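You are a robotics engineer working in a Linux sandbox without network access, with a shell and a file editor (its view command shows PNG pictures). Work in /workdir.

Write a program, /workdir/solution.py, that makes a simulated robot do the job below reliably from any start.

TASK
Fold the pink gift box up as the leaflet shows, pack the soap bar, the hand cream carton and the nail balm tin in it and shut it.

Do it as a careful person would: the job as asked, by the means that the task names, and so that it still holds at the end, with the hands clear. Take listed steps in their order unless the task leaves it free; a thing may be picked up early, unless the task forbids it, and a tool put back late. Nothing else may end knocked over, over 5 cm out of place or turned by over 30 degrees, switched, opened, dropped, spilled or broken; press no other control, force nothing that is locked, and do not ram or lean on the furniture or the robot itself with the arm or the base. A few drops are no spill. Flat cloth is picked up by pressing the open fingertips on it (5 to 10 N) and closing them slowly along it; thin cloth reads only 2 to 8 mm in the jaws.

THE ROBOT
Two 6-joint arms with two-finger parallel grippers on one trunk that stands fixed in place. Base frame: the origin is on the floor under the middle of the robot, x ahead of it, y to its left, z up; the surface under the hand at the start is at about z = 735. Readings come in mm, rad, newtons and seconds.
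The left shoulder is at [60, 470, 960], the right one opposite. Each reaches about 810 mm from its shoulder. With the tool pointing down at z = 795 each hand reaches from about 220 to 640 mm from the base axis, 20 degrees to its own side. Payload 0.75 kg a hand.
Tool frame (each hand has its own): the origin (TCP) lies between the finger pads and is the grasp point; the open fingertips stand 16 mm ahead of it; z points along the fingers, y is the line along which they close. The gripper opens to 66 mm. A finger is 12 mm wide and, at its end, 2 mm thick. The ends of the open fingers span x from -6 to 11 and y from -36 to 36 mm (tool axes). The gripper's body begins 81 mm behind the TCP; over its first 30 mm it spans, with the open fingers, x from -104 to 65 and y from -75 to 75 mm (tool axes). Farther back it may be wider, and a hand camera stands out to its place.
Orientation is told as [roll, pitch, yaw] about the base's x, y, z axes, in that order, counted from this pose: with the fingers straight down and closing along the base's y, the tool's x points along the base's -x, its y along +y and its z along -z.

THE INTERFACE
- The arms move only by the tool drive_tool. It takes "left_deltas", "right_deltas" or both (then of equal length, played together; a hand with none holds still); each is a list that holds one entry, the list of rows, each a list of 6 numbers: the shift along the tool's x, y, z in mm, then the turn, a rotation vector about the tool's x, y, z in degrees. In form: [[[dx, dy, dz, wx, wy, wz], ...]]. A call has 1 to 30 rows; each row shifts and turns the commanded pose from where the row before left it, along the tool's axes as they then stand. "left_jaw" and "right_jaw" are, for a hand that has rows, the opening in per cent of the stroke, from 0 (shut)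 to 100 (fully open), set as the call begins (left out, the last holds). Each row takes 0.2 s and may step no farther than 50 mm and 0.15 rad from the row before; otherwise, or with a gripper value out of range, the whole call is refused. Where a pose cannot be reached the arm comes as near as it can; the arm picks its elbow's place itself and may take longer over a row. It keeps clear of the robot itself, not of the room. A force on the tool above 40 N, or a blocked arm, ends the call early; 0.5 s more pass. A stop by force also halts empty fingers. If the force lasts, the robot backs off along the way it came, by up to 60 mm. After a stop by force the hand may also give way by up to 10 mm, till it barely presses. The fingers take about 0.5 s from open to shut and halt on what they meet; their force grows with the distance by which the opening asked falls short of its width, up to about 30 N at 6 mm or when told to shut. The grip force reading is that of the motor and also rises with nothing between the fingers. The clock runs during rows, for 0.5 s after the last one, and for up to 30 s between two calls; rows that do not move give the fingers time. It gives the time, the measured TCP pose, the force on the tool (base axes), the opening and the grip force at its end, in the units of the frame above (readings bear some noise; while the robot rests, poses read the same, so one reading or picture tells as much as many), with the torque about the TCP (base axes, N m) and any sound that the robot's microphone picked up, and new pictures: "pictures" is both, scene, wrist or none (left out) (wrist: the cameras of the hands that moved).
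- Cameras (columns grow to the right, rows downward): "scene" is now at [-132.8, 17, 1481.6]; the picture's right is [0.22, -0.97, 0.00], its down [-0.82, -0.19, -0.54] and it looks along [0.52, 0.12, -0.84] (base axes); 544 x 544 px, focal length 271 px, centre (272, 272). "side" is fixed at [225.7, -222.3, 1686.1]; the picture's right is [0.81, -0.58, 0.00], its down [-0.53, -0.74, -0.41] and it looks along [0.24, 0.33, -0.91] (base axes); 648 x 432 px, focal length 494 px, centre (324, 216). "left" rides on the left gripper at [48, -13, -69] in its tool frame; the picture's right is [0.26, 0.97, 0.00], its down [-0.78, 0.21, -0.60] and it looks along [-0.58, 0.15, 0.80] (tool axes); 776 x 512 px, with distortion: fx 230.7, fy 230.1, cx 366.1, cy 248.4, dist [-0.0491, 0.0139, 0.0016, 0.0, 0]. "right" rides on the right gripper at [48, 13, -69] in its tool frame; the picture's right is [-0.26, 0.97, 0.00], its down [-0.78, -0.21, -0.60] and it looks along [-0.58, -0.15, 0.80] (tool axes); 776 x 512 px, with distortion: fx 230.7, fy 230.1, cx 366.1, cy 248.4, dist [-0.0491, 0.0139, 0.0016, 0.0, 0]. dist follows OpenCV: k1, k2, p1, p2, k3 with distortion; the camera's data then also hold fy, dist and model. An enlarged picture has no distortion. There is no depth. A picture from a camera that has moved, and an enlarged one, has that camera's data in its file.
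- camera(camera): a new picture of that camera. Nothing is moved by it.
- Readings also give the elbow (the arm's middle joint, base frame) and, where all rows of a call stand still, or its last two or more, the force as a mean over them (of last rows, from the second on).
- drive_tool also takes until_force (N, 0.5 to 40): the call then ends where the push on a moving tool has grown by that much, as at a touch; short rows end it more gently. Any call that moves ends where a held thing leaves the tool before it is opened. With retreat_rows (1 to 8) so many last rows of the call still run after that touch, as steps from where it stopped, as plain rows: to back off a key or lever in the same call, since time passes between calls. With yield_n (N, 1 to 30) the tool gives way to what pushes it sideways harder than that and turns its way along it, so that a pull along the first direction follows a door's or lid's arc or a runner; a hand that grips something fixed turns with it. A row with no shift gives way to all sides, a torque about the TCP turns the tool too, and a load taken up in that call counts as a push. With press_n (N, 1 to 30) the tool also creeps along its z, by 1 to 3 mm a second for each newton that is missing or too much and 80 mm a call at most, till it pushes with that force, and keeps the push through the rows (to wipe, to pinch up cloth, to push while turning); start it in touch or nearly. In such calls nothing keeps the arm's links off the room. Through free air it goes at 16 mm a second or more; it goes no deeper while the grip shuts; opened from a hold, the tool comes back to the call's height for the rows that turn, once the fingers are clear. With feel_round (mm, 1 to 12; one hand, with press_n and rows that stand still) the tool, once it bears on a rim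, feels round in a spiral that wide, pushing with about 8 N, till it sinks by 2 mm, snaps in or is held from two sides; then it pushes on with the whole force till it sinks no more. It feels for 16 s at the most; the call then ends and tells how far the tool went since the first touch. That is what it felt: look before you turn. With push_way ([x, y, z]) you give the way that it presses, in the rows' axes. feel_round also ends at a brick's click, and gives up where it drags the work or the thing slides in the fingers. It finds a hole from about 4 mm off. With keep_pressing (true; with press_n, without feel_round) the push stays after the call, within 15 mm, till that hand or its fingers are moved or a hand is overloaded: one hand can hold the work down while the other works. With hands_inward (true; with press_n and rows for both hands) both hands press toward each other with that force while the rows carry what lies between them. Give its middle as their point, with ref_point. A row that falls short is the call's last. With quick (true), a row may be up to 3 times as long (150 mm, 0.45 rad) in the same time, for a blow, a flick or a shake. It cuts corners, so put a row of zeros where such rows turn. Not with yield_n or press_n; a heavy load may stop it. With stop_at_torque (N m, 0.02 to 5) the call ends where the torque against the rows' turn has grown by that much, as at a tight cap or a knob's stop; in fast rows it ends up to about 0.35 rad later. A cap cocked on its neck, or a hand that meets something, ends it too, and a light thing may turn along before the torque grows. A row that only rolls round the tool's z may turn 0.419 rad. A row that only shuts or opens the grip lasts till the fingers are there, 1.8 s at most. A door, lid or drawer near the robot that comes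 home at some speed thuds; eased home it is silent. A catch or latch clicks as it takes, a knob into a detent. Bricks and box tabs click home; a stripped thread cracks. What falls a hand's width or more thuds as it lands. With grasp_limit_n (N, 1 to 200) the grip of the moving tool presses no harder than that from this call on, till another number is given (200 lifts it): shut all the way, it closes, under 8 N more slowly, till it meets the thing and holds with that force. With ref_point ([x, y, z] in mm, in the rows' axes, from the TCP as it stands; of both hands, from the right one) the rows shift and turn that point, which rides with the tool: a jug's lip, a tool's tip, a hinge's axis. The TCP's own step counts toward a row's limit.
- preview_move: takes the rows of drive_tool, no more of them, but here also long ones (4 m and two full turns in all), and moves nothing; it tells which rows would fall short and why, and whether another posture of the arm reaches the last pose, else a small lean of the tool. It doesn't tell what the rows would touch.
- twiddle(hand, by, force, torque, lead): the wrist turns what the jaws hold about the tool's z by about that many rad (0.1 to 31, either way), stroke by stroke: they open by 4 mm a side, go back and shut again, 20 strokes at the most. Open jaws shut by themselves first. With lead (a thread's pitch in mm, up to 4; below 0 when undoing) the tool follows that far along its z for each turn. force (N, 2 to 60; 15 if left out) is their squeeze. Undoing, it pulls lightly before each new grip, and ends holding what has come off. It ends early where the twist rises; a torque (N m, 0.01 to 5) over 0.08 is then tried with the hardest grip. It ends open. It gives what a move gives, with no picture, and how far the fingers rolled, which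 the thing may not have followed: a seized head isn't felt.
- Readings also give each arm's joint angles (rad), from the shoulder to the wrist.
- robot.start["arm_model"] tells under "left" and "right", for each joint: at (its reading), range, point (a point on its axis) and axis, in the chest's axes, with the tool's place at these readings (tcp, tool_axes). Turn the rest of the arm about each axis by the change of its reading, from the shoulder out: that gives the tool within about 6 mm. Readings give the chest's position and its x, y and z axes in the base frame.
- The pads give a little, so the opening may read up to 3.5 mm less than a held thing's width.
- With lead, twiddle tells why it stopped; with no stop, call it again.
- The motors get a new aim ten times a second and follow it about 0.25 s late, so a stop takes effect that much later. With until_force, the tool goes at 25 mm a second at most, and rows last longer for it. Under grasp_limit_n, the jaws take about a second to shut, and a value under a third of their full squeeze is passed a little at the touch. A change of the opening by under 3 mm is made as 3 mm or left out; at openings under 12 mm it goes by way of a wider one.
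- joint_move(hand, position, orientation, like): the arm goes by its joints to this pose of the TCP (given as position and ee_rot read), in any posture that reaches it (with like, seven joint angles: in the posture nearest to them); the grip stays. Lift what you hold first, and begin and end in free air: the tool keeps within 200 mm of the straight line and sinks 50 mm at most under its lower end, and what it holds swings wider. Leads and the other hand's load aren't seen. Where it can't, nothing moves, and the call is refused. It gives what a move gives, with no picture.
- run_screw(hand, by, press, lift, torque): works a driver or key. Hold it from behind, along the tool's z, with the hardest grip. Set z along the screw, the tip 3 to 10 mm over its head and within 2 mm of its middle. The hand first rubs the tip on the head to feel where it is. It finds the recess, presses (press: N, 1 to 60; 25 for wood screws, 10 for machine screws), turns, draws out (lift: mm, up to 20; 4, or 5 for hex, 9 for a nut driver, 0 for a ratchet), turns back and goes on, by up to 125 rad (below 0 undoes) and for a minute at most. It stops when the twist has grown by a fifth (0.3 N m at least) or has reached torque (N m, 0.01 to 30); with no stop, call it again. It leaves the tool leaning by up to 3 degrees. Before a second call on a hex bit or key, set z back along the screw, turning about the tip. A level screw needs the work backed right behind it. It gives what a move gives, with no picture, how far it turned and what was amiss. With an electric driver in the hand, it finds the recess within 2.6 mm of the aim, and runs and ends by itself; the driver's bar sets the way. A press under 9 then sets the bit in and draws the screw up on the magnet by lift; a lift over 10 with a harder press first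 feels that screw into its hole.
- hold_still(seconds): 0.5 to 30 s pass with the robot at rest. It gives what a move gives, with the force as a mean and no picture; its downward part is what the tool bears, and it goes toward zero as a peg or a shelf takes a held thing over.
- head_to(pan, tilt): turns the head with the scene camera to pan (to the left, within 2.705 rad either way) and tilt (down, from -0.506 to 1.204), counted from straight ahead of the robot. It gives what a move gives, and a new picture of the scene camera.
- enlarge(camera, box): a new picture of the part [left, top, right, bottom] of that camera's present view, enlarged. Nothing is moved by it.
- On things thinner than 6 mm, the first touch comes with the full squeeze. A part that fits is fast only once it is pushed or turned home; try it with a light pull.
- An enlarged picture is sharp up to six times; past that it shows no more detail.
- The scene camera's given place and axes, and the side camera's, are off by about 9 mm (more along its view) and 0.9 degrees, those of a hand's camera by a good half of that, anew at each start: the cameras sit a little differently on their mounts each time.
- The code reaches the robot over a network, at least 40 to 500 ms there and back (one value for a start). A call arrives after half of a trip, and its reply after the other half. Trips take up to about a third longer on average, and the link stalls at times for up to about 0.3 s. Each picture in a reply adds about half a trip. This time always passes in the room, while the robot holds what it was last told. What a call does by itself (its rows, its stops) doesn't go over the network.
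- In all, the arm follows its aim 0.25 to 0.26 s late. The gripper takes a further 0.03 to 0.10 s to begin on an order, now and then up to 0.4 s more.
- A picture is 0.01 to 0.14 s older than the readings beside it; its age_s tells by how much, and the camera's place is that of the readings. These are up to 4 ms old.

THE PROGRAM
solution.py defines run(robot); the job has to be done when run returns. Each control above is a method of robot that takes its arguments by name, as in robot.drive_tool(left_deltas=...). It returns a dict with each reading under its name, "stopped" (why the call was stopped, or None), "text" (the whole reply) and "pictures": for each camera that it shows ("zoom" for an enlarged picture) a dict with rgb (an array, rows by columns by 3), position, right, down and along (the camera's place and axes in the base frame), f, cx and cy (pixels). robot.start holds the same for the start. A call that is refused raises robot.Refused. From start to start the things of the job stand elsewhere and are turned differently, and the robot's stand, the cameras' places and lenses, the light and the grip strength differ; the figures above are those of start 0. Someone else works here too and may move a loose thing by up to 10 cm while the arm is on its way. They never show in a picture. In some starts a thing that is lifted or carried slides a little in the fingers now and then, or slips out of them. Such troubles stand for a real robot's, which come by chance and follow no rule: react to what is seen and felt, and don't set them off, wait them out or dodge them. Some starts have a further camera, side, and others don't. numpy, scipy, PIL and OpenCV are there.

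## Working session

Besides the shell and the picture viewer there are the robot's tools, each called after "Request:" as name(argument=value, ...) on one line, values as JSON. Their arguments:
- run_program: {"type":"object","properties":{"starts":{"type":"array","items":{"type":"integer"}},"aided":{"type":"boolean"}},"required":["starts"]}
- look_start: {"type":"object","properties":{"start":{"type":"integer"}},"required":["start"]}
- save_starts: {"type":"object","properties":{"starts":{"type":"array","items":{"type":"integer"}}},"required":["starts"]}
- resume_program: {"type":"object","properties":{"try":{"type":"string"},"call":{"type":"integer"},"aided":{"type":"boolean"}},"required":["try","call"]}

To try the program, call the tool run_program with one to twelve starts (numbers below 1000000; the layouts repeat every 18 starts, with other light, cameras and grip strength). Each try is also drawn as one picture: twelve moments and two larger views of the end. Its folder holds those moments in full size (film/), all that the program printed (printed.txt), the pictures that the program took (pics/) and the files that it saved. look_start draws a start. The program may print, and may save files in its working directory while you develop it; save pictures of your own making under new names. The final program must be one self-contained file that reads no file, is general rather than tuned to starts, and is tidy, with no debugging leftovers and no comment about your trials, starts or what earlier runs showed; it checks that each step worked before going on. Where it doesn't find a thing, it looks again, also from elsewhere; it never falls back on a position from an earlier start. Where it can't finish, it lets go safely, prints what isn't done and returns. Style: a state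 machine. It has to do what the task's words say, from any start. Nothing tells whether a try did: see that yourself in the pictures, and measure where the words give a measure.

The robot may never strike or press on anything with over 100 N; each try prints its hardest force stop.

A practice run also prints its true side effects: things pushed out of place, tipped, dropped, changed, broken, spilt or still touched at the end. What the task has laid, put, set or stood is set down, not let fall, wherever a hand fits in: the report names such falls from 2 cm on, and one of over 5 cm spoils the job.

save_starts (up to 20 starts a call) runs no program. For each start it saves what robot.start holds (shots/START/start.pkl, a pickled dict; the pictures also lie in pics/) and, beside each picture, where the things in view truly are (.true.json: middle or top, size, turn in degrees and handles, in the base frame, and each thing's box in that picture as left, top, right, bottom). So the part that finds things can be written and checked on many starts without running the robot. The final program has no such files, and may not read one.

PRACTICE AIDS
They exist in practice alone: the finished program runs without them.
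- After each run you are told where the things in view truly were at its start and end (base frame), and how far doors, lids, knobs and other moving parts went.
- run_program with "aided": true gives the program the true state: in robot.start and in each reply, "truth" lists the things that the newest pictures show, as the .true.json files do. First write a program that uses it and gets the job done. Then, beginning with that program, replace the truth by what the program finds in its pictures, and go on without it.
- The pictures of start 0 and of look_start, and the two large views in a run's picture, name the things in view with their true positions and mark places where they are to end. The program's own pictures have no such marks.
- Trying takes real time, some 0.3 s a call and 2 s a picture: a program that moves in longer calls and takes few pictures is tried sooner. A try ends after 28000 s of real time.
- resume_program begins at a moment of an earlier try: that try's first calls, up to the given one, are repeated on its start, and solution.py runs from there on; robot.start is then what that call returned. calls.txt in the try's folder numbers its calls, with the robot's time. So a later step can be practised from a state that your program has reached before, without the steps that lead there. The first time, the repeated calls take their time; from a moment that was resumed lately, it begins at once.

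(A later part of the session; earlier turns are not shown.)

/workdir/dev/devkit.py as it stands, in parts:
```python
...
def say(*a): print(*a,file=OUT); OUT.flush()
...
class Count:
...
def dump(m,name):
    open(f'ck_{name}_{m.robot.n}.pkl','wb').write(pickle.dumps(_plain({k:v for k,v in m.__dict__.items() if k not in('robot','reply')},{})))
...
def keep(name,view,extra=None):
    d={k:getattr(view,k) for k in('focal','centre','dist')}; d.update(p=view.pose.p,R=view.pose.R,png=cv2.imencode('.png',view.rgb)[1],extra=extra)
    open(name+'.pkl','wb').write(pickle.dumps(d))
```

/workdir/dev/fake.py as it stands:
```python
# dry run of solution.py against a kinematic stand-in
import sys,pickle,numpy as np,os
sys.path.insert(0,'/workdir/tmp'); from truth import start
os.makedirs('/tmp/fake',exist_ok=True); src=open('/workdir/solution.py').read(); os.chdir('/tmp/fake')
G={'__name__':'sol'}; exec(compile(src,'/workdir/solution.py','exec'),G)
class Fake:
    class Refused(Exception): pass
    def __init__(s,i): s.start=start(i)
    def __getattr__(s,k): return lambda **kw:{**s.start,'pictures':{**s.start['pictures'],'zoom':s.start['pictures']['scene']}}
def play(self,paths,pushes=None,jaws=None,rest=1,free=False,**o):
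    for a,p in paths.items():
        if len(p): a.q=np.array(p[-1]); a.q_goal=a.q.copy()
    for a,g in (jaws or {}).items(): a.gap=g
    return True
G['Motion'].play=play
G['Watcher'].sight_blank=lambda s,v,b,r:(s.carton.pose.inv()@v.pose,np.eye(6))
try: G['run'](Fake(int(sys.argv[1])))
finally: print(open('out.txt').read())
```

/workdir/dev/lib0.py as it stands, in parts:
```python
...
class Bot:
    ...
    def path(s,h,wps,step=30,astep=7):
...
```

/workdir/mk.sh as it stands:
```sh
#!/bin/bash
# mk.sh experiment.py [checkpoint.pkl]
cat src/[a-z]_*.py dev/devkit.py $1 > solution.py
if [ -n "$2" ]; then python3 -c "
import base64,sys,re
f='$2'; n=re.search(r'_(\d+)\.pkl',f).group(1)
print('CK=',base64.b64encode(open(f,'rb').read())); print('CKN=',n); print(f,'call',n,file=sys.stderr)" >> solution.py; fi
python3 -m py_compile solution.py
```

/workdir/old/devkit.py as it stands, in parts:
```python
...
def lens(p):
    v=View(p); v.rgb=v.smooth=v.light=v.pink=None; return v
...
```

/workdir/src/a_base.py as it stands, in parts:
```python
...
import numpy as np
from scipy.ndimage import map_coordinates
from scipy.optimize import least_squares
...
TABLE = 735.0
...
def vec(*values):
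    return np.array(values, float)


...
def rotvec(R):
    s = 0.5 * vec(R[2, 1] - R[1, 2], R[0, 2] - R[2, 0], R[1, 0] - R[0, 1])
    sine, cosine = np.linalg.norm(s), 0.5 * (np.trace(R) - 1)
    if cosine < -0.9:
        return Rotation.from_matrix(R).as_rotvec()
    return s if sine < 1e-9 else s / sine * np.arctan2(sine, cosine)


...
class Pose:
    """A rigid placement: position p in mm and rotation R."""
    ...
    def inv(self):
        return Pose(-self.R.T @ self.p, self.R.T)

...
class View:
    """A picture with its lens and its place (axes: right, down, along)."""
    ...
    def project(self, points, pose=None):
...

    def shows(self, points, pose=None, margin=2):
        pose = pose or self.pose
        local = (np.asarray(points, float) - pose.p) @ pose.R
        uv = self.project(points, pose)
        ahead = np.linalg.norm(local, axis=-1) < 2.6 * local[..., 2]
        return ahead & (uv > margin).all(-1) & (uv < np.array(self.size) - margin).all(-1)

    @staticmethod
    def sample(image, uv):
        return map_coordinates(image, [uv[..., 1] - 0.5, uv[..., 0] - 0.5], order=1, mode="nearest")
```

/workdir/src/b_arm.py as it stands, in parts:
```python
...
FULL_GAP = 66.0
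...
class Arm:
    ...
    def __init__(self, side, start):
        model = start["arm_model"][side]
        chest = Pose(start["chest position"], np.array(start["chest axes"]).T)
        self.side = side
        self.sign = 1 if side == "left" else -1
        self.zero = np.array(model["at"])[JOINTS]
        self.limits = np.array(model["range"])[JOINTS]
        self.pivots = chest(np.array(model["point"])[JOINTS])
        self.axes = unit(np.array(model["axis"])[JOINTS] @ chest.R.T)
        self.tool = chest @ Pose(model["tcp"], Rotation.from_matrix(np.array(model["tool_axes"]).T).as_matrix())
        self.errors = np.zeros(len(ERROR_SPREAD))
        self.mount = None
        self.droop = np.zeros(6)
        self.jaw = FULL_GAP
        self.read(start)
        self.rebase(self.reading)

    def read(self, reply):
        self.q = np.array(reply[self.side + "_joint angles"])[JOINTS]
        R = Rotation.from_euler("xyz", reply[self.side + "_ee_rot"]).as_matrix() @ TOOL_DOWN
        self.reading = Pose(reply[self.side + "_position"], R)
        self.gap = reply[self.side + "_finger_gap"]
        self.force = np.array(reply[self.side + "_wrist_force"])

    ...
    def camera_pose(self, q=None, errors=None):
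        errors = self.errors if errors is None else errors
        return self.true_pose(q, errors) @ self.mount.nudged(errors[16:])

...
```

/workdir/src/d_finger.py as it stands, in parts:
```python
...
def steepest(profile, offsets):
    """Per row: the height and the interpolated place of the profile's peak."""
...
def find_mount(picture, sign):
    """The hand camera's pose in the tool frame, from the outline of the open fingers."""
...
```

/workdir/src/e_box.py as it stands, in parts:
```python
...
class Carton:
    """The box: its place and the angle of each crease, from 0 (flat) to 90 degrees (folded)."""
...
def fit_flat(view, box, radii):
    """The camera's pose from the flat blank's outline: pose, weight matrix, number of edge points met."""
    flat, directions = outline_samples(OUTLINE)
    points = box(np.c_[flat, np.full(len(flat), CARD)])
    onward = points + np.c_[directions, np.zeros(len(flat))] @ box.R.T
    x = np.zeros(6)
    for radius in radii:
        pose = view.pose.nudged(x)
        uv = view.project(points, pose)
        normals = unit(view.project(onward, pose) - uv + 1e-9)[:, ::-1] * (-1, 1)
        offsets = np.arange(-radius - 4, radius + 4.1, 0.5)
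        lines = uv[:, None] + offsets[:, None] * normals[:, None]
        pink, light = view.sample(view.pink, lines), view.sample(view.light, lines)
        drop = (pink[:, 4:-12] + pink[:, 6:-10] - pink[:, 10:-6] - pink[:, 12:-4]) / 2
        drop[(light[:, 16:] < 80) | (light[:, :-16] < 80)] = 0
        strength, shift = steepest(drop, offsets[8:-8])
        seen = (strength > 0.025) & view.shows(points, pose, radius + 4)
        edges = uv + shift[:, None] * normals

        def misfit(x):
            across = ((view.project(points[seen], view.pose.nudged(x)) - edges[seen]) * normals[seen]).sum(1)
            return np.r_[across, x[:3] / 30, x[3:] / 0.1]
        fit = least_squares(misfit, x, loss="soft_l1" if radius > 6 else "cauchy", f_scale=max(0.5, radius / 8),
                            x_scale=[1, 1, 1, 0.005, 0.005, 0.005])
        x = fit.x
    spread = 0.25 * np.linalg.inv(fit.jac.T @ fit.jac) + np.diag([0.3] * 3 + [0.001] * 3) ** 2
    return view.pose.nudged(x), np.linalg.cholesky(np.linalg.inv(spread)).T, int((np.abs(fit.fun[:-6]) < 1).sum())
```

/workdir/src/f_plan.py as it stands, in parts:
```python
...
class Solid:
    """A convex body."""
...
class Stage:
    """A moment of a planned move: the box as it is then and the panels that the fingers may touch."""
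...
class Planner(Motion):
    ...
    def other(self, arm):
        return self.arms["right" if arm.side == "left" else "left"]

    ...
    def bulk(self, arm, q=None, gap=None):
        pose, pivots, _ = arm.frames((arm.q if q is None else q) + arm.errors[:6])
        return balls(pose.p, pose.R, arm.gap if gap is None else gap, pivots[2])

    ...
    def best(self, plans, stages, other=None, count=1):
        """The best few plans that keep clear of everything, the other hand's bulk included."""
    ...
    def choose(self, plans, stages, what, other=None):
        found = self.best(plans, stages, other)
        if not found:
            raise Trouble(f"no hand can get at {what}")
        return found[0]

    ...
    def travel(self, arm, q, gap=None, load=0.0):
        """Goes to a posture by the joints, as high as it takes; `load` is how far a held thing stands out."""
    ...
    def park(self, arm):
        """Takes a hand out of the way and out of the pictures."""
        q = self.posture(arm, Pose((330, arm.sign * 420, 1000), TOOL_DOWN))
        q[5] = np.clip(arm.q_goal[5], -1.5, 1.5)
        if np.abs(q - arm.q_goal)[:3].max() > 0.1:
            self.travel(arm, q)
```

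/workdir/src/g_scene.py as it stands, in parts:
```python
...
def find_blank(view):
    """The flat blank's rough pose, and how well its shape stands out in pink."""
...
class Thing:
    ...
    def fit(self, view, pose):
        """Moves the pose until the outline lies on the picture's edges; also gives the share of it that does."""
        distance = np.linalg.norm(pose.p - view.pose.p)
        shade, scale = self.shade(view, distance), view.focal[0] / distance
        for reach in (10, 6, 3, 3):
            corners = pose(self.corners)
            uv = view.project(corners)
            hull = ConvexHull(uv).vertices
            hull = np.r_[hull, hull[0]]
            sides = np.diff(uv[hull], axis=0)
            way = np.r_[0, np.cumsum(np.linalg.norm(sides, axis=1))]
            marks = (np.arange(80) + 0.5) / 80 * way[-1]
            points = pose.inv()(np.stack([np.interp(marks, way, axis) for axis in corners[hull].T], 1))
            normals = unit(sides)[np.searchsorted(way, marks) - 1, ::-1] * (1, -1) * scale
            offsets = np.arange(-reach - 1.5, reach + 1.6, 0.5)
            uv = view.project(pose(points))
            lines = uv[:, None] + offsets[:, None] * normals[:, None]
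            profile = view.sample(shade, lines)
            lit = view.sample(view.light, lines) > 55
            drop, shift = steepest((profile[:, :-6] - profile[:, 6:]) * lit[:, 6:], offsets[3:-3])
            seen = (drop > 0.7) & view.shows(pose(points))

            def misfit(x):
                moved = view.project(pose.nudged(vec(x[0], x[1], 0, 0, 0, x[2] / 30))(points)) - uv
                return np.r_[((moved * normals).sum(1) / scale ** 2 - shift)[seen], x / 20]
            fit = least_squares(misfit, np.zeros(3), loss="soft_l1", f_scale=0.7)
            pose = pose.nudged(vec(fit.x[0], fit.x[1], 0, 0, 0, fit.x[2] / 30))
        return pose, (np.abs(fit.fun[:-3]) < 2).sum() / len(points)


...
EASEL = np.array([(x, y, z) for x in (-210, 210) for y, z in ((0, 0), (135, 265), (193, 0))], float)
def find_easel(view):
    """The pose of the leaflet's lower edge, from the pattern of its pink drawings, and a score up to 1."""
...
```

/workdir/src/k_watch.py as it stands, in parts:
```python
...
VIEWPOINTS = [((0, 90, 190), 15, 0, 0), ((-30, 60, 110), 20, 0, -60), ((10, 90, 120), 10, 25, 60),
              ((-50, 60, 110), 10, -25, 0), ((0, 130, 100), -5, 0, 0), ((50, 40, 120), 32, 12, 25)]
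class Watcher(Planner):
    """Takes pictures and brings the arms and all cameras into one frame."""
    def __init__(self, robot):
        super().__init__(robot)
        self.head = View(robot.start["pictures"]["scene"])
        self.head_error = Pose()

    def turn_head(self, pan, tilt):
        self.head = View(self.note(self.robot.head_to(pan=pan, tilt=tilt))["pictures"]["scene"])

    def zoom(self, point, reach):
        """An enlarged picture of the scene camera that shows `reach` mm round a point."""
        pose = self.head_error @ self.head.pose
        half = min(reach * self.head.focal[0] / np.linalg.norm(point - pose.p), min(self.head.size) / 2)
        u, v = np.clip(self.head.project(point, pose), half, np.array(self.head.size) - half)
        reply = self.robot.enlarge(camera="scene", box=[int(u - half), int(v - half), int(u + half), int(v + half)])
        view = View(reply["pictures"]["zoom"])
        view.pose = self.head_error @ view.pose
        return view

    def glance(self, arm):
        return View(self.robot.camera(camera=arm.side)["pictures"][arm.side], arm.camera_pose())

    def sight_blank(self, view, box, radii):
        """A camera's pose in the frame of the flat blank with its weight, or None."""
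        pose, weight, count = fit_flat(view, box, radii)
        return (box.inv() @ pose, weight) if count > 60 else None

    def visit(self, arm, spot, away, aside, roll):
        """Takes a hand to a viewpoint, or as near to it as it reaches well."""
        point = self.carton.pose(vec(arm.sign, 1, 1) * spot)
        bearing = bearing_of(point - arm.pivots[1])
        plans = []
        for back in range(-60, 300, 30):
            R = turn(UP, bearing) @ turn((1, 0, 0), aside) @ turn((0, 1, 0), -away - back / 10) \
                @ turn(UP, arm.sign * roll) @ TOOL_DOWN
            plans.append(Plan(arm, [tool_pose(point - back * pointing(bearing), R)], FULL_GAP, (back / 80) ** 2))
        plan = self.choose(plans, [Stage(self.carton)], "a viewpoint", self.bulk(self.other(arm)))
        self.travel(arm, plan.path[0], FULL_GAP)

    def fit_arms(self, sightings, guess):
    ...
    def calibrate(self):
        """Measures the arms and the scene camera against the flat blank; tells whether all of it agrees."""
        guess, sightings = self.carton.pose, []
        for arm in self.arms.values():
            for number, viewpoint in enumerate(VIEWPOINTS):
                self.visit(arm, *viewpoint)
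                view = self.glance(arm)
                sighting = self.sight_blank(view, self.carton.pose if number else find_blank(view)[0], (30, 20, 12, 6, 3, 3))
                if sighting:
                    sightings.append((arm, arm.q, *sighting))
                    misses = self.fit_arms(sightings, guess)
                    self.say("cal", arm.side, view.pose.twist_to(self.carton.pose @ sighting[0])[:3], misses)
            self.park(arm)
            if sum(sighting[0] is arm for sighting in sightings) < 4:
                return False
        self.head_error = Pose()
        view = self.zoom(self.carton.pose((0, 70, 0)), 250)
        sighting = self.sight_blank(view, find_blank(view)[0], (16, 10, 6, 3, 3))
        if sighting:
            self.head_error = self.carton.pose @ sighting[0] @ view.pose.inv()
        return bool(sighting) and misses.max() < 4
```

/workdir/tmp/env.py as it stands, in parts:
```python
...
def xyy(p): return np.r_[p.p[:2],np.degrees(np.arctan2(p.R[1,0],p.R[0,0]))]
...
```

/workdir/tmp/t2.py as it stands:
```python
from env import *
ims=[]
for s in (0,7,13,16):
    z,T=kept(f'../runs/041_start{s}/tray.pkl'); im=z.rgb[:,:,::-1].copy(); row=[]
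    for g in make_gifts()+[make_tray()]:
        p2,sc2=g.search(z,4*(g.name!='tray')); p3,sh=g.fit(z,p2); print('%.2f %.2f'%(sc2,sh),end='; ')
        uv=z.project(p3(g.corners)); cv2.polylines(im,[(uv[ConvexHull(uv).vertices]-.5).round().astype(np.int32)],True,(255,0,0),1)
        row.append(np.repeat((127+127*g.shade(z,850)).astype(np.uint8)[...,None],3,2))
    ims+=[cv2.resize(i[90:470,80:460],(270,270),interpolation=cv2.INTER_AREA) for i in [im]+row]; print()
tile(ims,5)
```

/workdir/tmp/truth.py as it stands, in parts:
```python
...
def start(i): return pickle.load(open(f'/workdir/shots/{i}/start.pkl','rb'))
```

View /workdir/tmp/a.png

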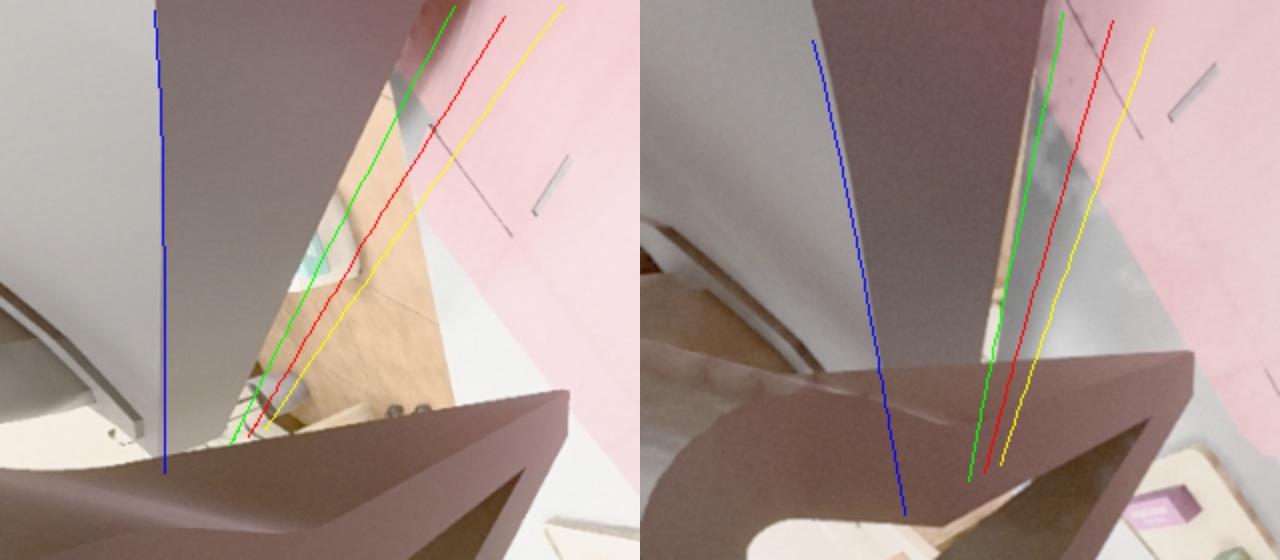

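```bash
cd /workdir && python3 - <<'E'
f='src/g_scene.py'; s=open(f).read()
s=s.replace('''            profile = view.sample(shade, lines)
            lit = view.sample(view.light, lines) > 55
            drop, shift = steepest((profile[:, :-6] - profile[:, 6:]) * lit[:, 6:], offsets[3:-3])
''','''            falling = -5 * gaussian_filter1d(view.sample(shade, lines), 2, order=1)
            lit = view.sample(view.light, lines) > 70
            drop, shift = steepest(falling[:, 3:-3] * lit[:, 6:], offsets[3:-3])
''')
s=s.replace("seen = (drop > 0.7)","seen = (drop > 0.5)")
open(f,'w').write(s)
f='src/a_base.py'; s=open(f).read()
s=s.replace("import map_coordinates","import gaussian_filter1d, map_coordinates"); open(f,'w').write(s)
f='src/e_box.py'; s=open(f).read()
s=s.replace("strength > 0.025","strength > 0.018"); open(f,'w').write(s)
f='src/k_watch.py'; s=open(f).read()
s=s.replace('''    def glance(self, arm):
        return View(self.robot.camera(camera=arm.side)["pictures"][arm.side], arm.camera_pose())
''','''    def enlarged(self, camera, box):
        return self.robot.enlarge(camera=camera, box=[int(edge) for edge in box])["pictures"]["zoom"]

    def glance(self, arm):
        """The upper half of a hand camera's view, joined from two crops: the dark fingers would overexpose the whole."""
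        focal, centre, size = 300.0, vec(520, 345), (1080, 380)
        colours = weights = 1e-6
        for box in ((0, 0, 420, 277), (356, 0, 776, 277)):
            picture = self.enlarged(arm.side, box)
            scale = focal / picture["f"]
            warp = np.c_[scale * np.eye(2), centre - 0.5 - scale * (vec(picture["cx"], picture["cy"]) - 0.5)]
            weight = np.float32(np.bartlett(picture["rgb"].shape[1])[:, None] * np.ones(picture["rgb"].shape))
            colours = colours + cv2.warpAffine(weight * picture["rgb"], warp, size)
            weights = weights + cv2.warpAffine(weight, warp, size)
        return View({**picture, "rgb": np.uint8(colours / weights), "f": focal, "cx": centre[0], "cy": centre[1]},
                    arm.camera_pose())

    def peer(self, arm, point, reach):
        """An enlarged picture of a hand camera that shows `reach` mm round a point."""
        pose = arm.camera_pose()
        return View(self.enlarged(arm.side, arm.lens.window(point, reach, pose)), pose)
''')
s=s.replace('''        pose = self.head_error @ self.head.pose
        half = min(reach * self.head.focal[0] / np.linalg.norm(point - pose.p), min(self.head.size) / 2)
        u, v = np.clip(self.head.project(point, pose), half, np.array(self.head.size) - half)
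        reply = self.robot.enlarge(camera="scene", box=[int(u - half), int(v - half), int(u + half), int(v + half)])
        view = View(reply["pictures"]["zoom"])
        view.pose = self.head_error @ view.pose
        return view
''','''        pose = self.head_error @ self.head.pose
        return View(self.enlarged("scene", self.head.window(point, reach, pose)), pose)
''')
s=s.replace('''        plan = self.choose(plans, [Stage(self.carton)], "a viewpoint", self.bulk(self.other(arm)))
        self.travel(arm, plan.path[0], FULL_GAP)
''','''        found = self.best(plans, [Stage(self.carton)], self.bulk(self.other(arm)))
        return bool(found) and self.travel(arm, found[0].path[0], FULL_GAP)
''')
s=s.replace('''            for number, viewpoint in enumerate(VIEWPOINTS):
                self.visit(arm, *viewpoint)
                view = self.glance(arm)
                sighting = self.sight_blank(view, self.carton.pose if number else find_blank(view)[0], (30, 20, 12, 6, 3, 3))
                if sighting:
''','''            for viewpoint in VIEWPOINTS:
                sighting = self.visit(arm, *viewpoint) and self.sight_blank(view := self.glance(arm))
                if sighting:
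''')
s=s.replace('''    def sight_blank(self, view, box, radii):
        """A camera's pose in the frame of the flat blank with its weight, or None."""
        pose, weight, count = fit_flat(view, box, radii)
        return (box.inv() @ pose, weight) if count > 60 else None
''','''    def sight_blank(self, view):
        """A camera's pose in the frame of the flat blank with its weight, or None."""
        fits = [(box, *fit_flat(view, box, (30, 20, 12, 6, 3, 3))) for box in (self.carton.pose, find_blank(view)[0]) if box]
        box, pose, weight, count = max(fits, key=lambda fit: fit[3])
        self.say([fit[3] for fit in fits])
        return (box.inv() @ pose, weight) if count > 60 else None
''')
s=s.replace("self.sight_blank(view, find_blank(view)[0], (16, 10, 6, 3, 3))","self.sight_blank(view)")
s=s.replace('''        self.head_error = Pose()

    def turn_head''','''        self.head_error = Pose()
        for arm in self.arms.values():
            arm.lens = View(robot.start["pictures"][arm.side])

    def turn_head''')
open(f,'w').write(s)
f='src/a_base.py'; s=open(f).read()
s=s.replace('''    @staticmethod
    def sample''','''    def window(self, point, reach, pose):
        """The part of the picture that shows `reach` mm round a point."""
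        size = np.array(self.size)
        half = size / size[1] * np.clip(reach * self.focal[0] / max(1, (point - pose.p) @ pose.R[:, 2]), 40, size[1] / 2)
        middle = np.clip(self.project(point, pose), half, size - half)
        return np.r_[middle - half, middle + half]

    @staticmethod
    def sample''')
open(f,'w').write(s)
f='src/b_arm.py'; s=open(f).read()
s=s.replace("self.mount = None","self.mount = self.lens = None"); open(f,'w').write(s)
E
cd tmp; python3 t2.py; cd ..
cat > dev/e1.py <<'E'
def run(robot):
    m=Watcher(Count(robot))
    for arm in m.arms.values():
        arm.mount,q=find_mount(robot.start['pictures'][arm.side],arm.sign); say('mount',q)
    for arm in m.arms.values(): m.park(arm)
    m.turn_head(0.05,0.92)
    v=m.zoom(vec(560,120,TABLE),640)
    box,q=find_blank(v); m.carton=Carton(box); say(xyy(box),q)
    e,q=find_easel(v); m.fixtures.append(Solid(e(EASEL))); say('easel',xyy(e),q)
    say(m.calibrate(),xyy(m.carton.pose),m.head_error(m.head.pose.p)-m.head.pose.p,np.degrees(rotvec(m.head_error.R)))
    keep('wide',m.zoom(vec(560,120,TABLE),640),m.robot.last.get('truth'))
    TR=m.robot.last.get('truth')
    T={t['name']:t for t in robot.start['truth']+TR}
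    keep('tray',m.zoom(np.mean([T[n]['centre'] for n in('soap bar','hand cream carton','nail balm tin') if n in T],0),190),m.robot.last.get('truth'))
    dump(m,'cal')
E
./mk.sh dev/e1.py; sed -i 's/lambda s,v,b,r:/lambda s,v:/' dev/fake.py; python3 dev/fake.py 2 | tail -3
```

```text
0.83 0.93; 0.68 0.99; 0.83 1.00; 0.69 0.75; 
0.72 1.00; 0.82 0.88; 0.76 1.00; 0.79 0.99; 
0.86 0.94; 0.79 0.97; 0.78 1.00; 0.80 0.97; 
0.81 0.89; 0.85 0.59; 0.80 1.00; 0.82 0.93; 
cal right [0. 0. 0.] [0. 0. 0. 0. 0. 0. 0. 0. 0. 0. 0. 0.]
True [320.  46. -78.] [0. 0. 0.] [-0.  0.  0.]
Traceback (most recent call last):
  File "/workdir/dev/fake.py", line 17, in <module>
    try: G['run'](Fake(int(sys.argv[1])))
         ~~~~~~~~^^^^^^^^^^^^^^^^^^^^^^^^
  File "/workdir/solution.py", line 1157, in run
    T={t['name']:t for t in robot.start['truth']+TR}
                            ~~~~~~~~~~~^^^^^^^^^
KeyError: 'truth'
```

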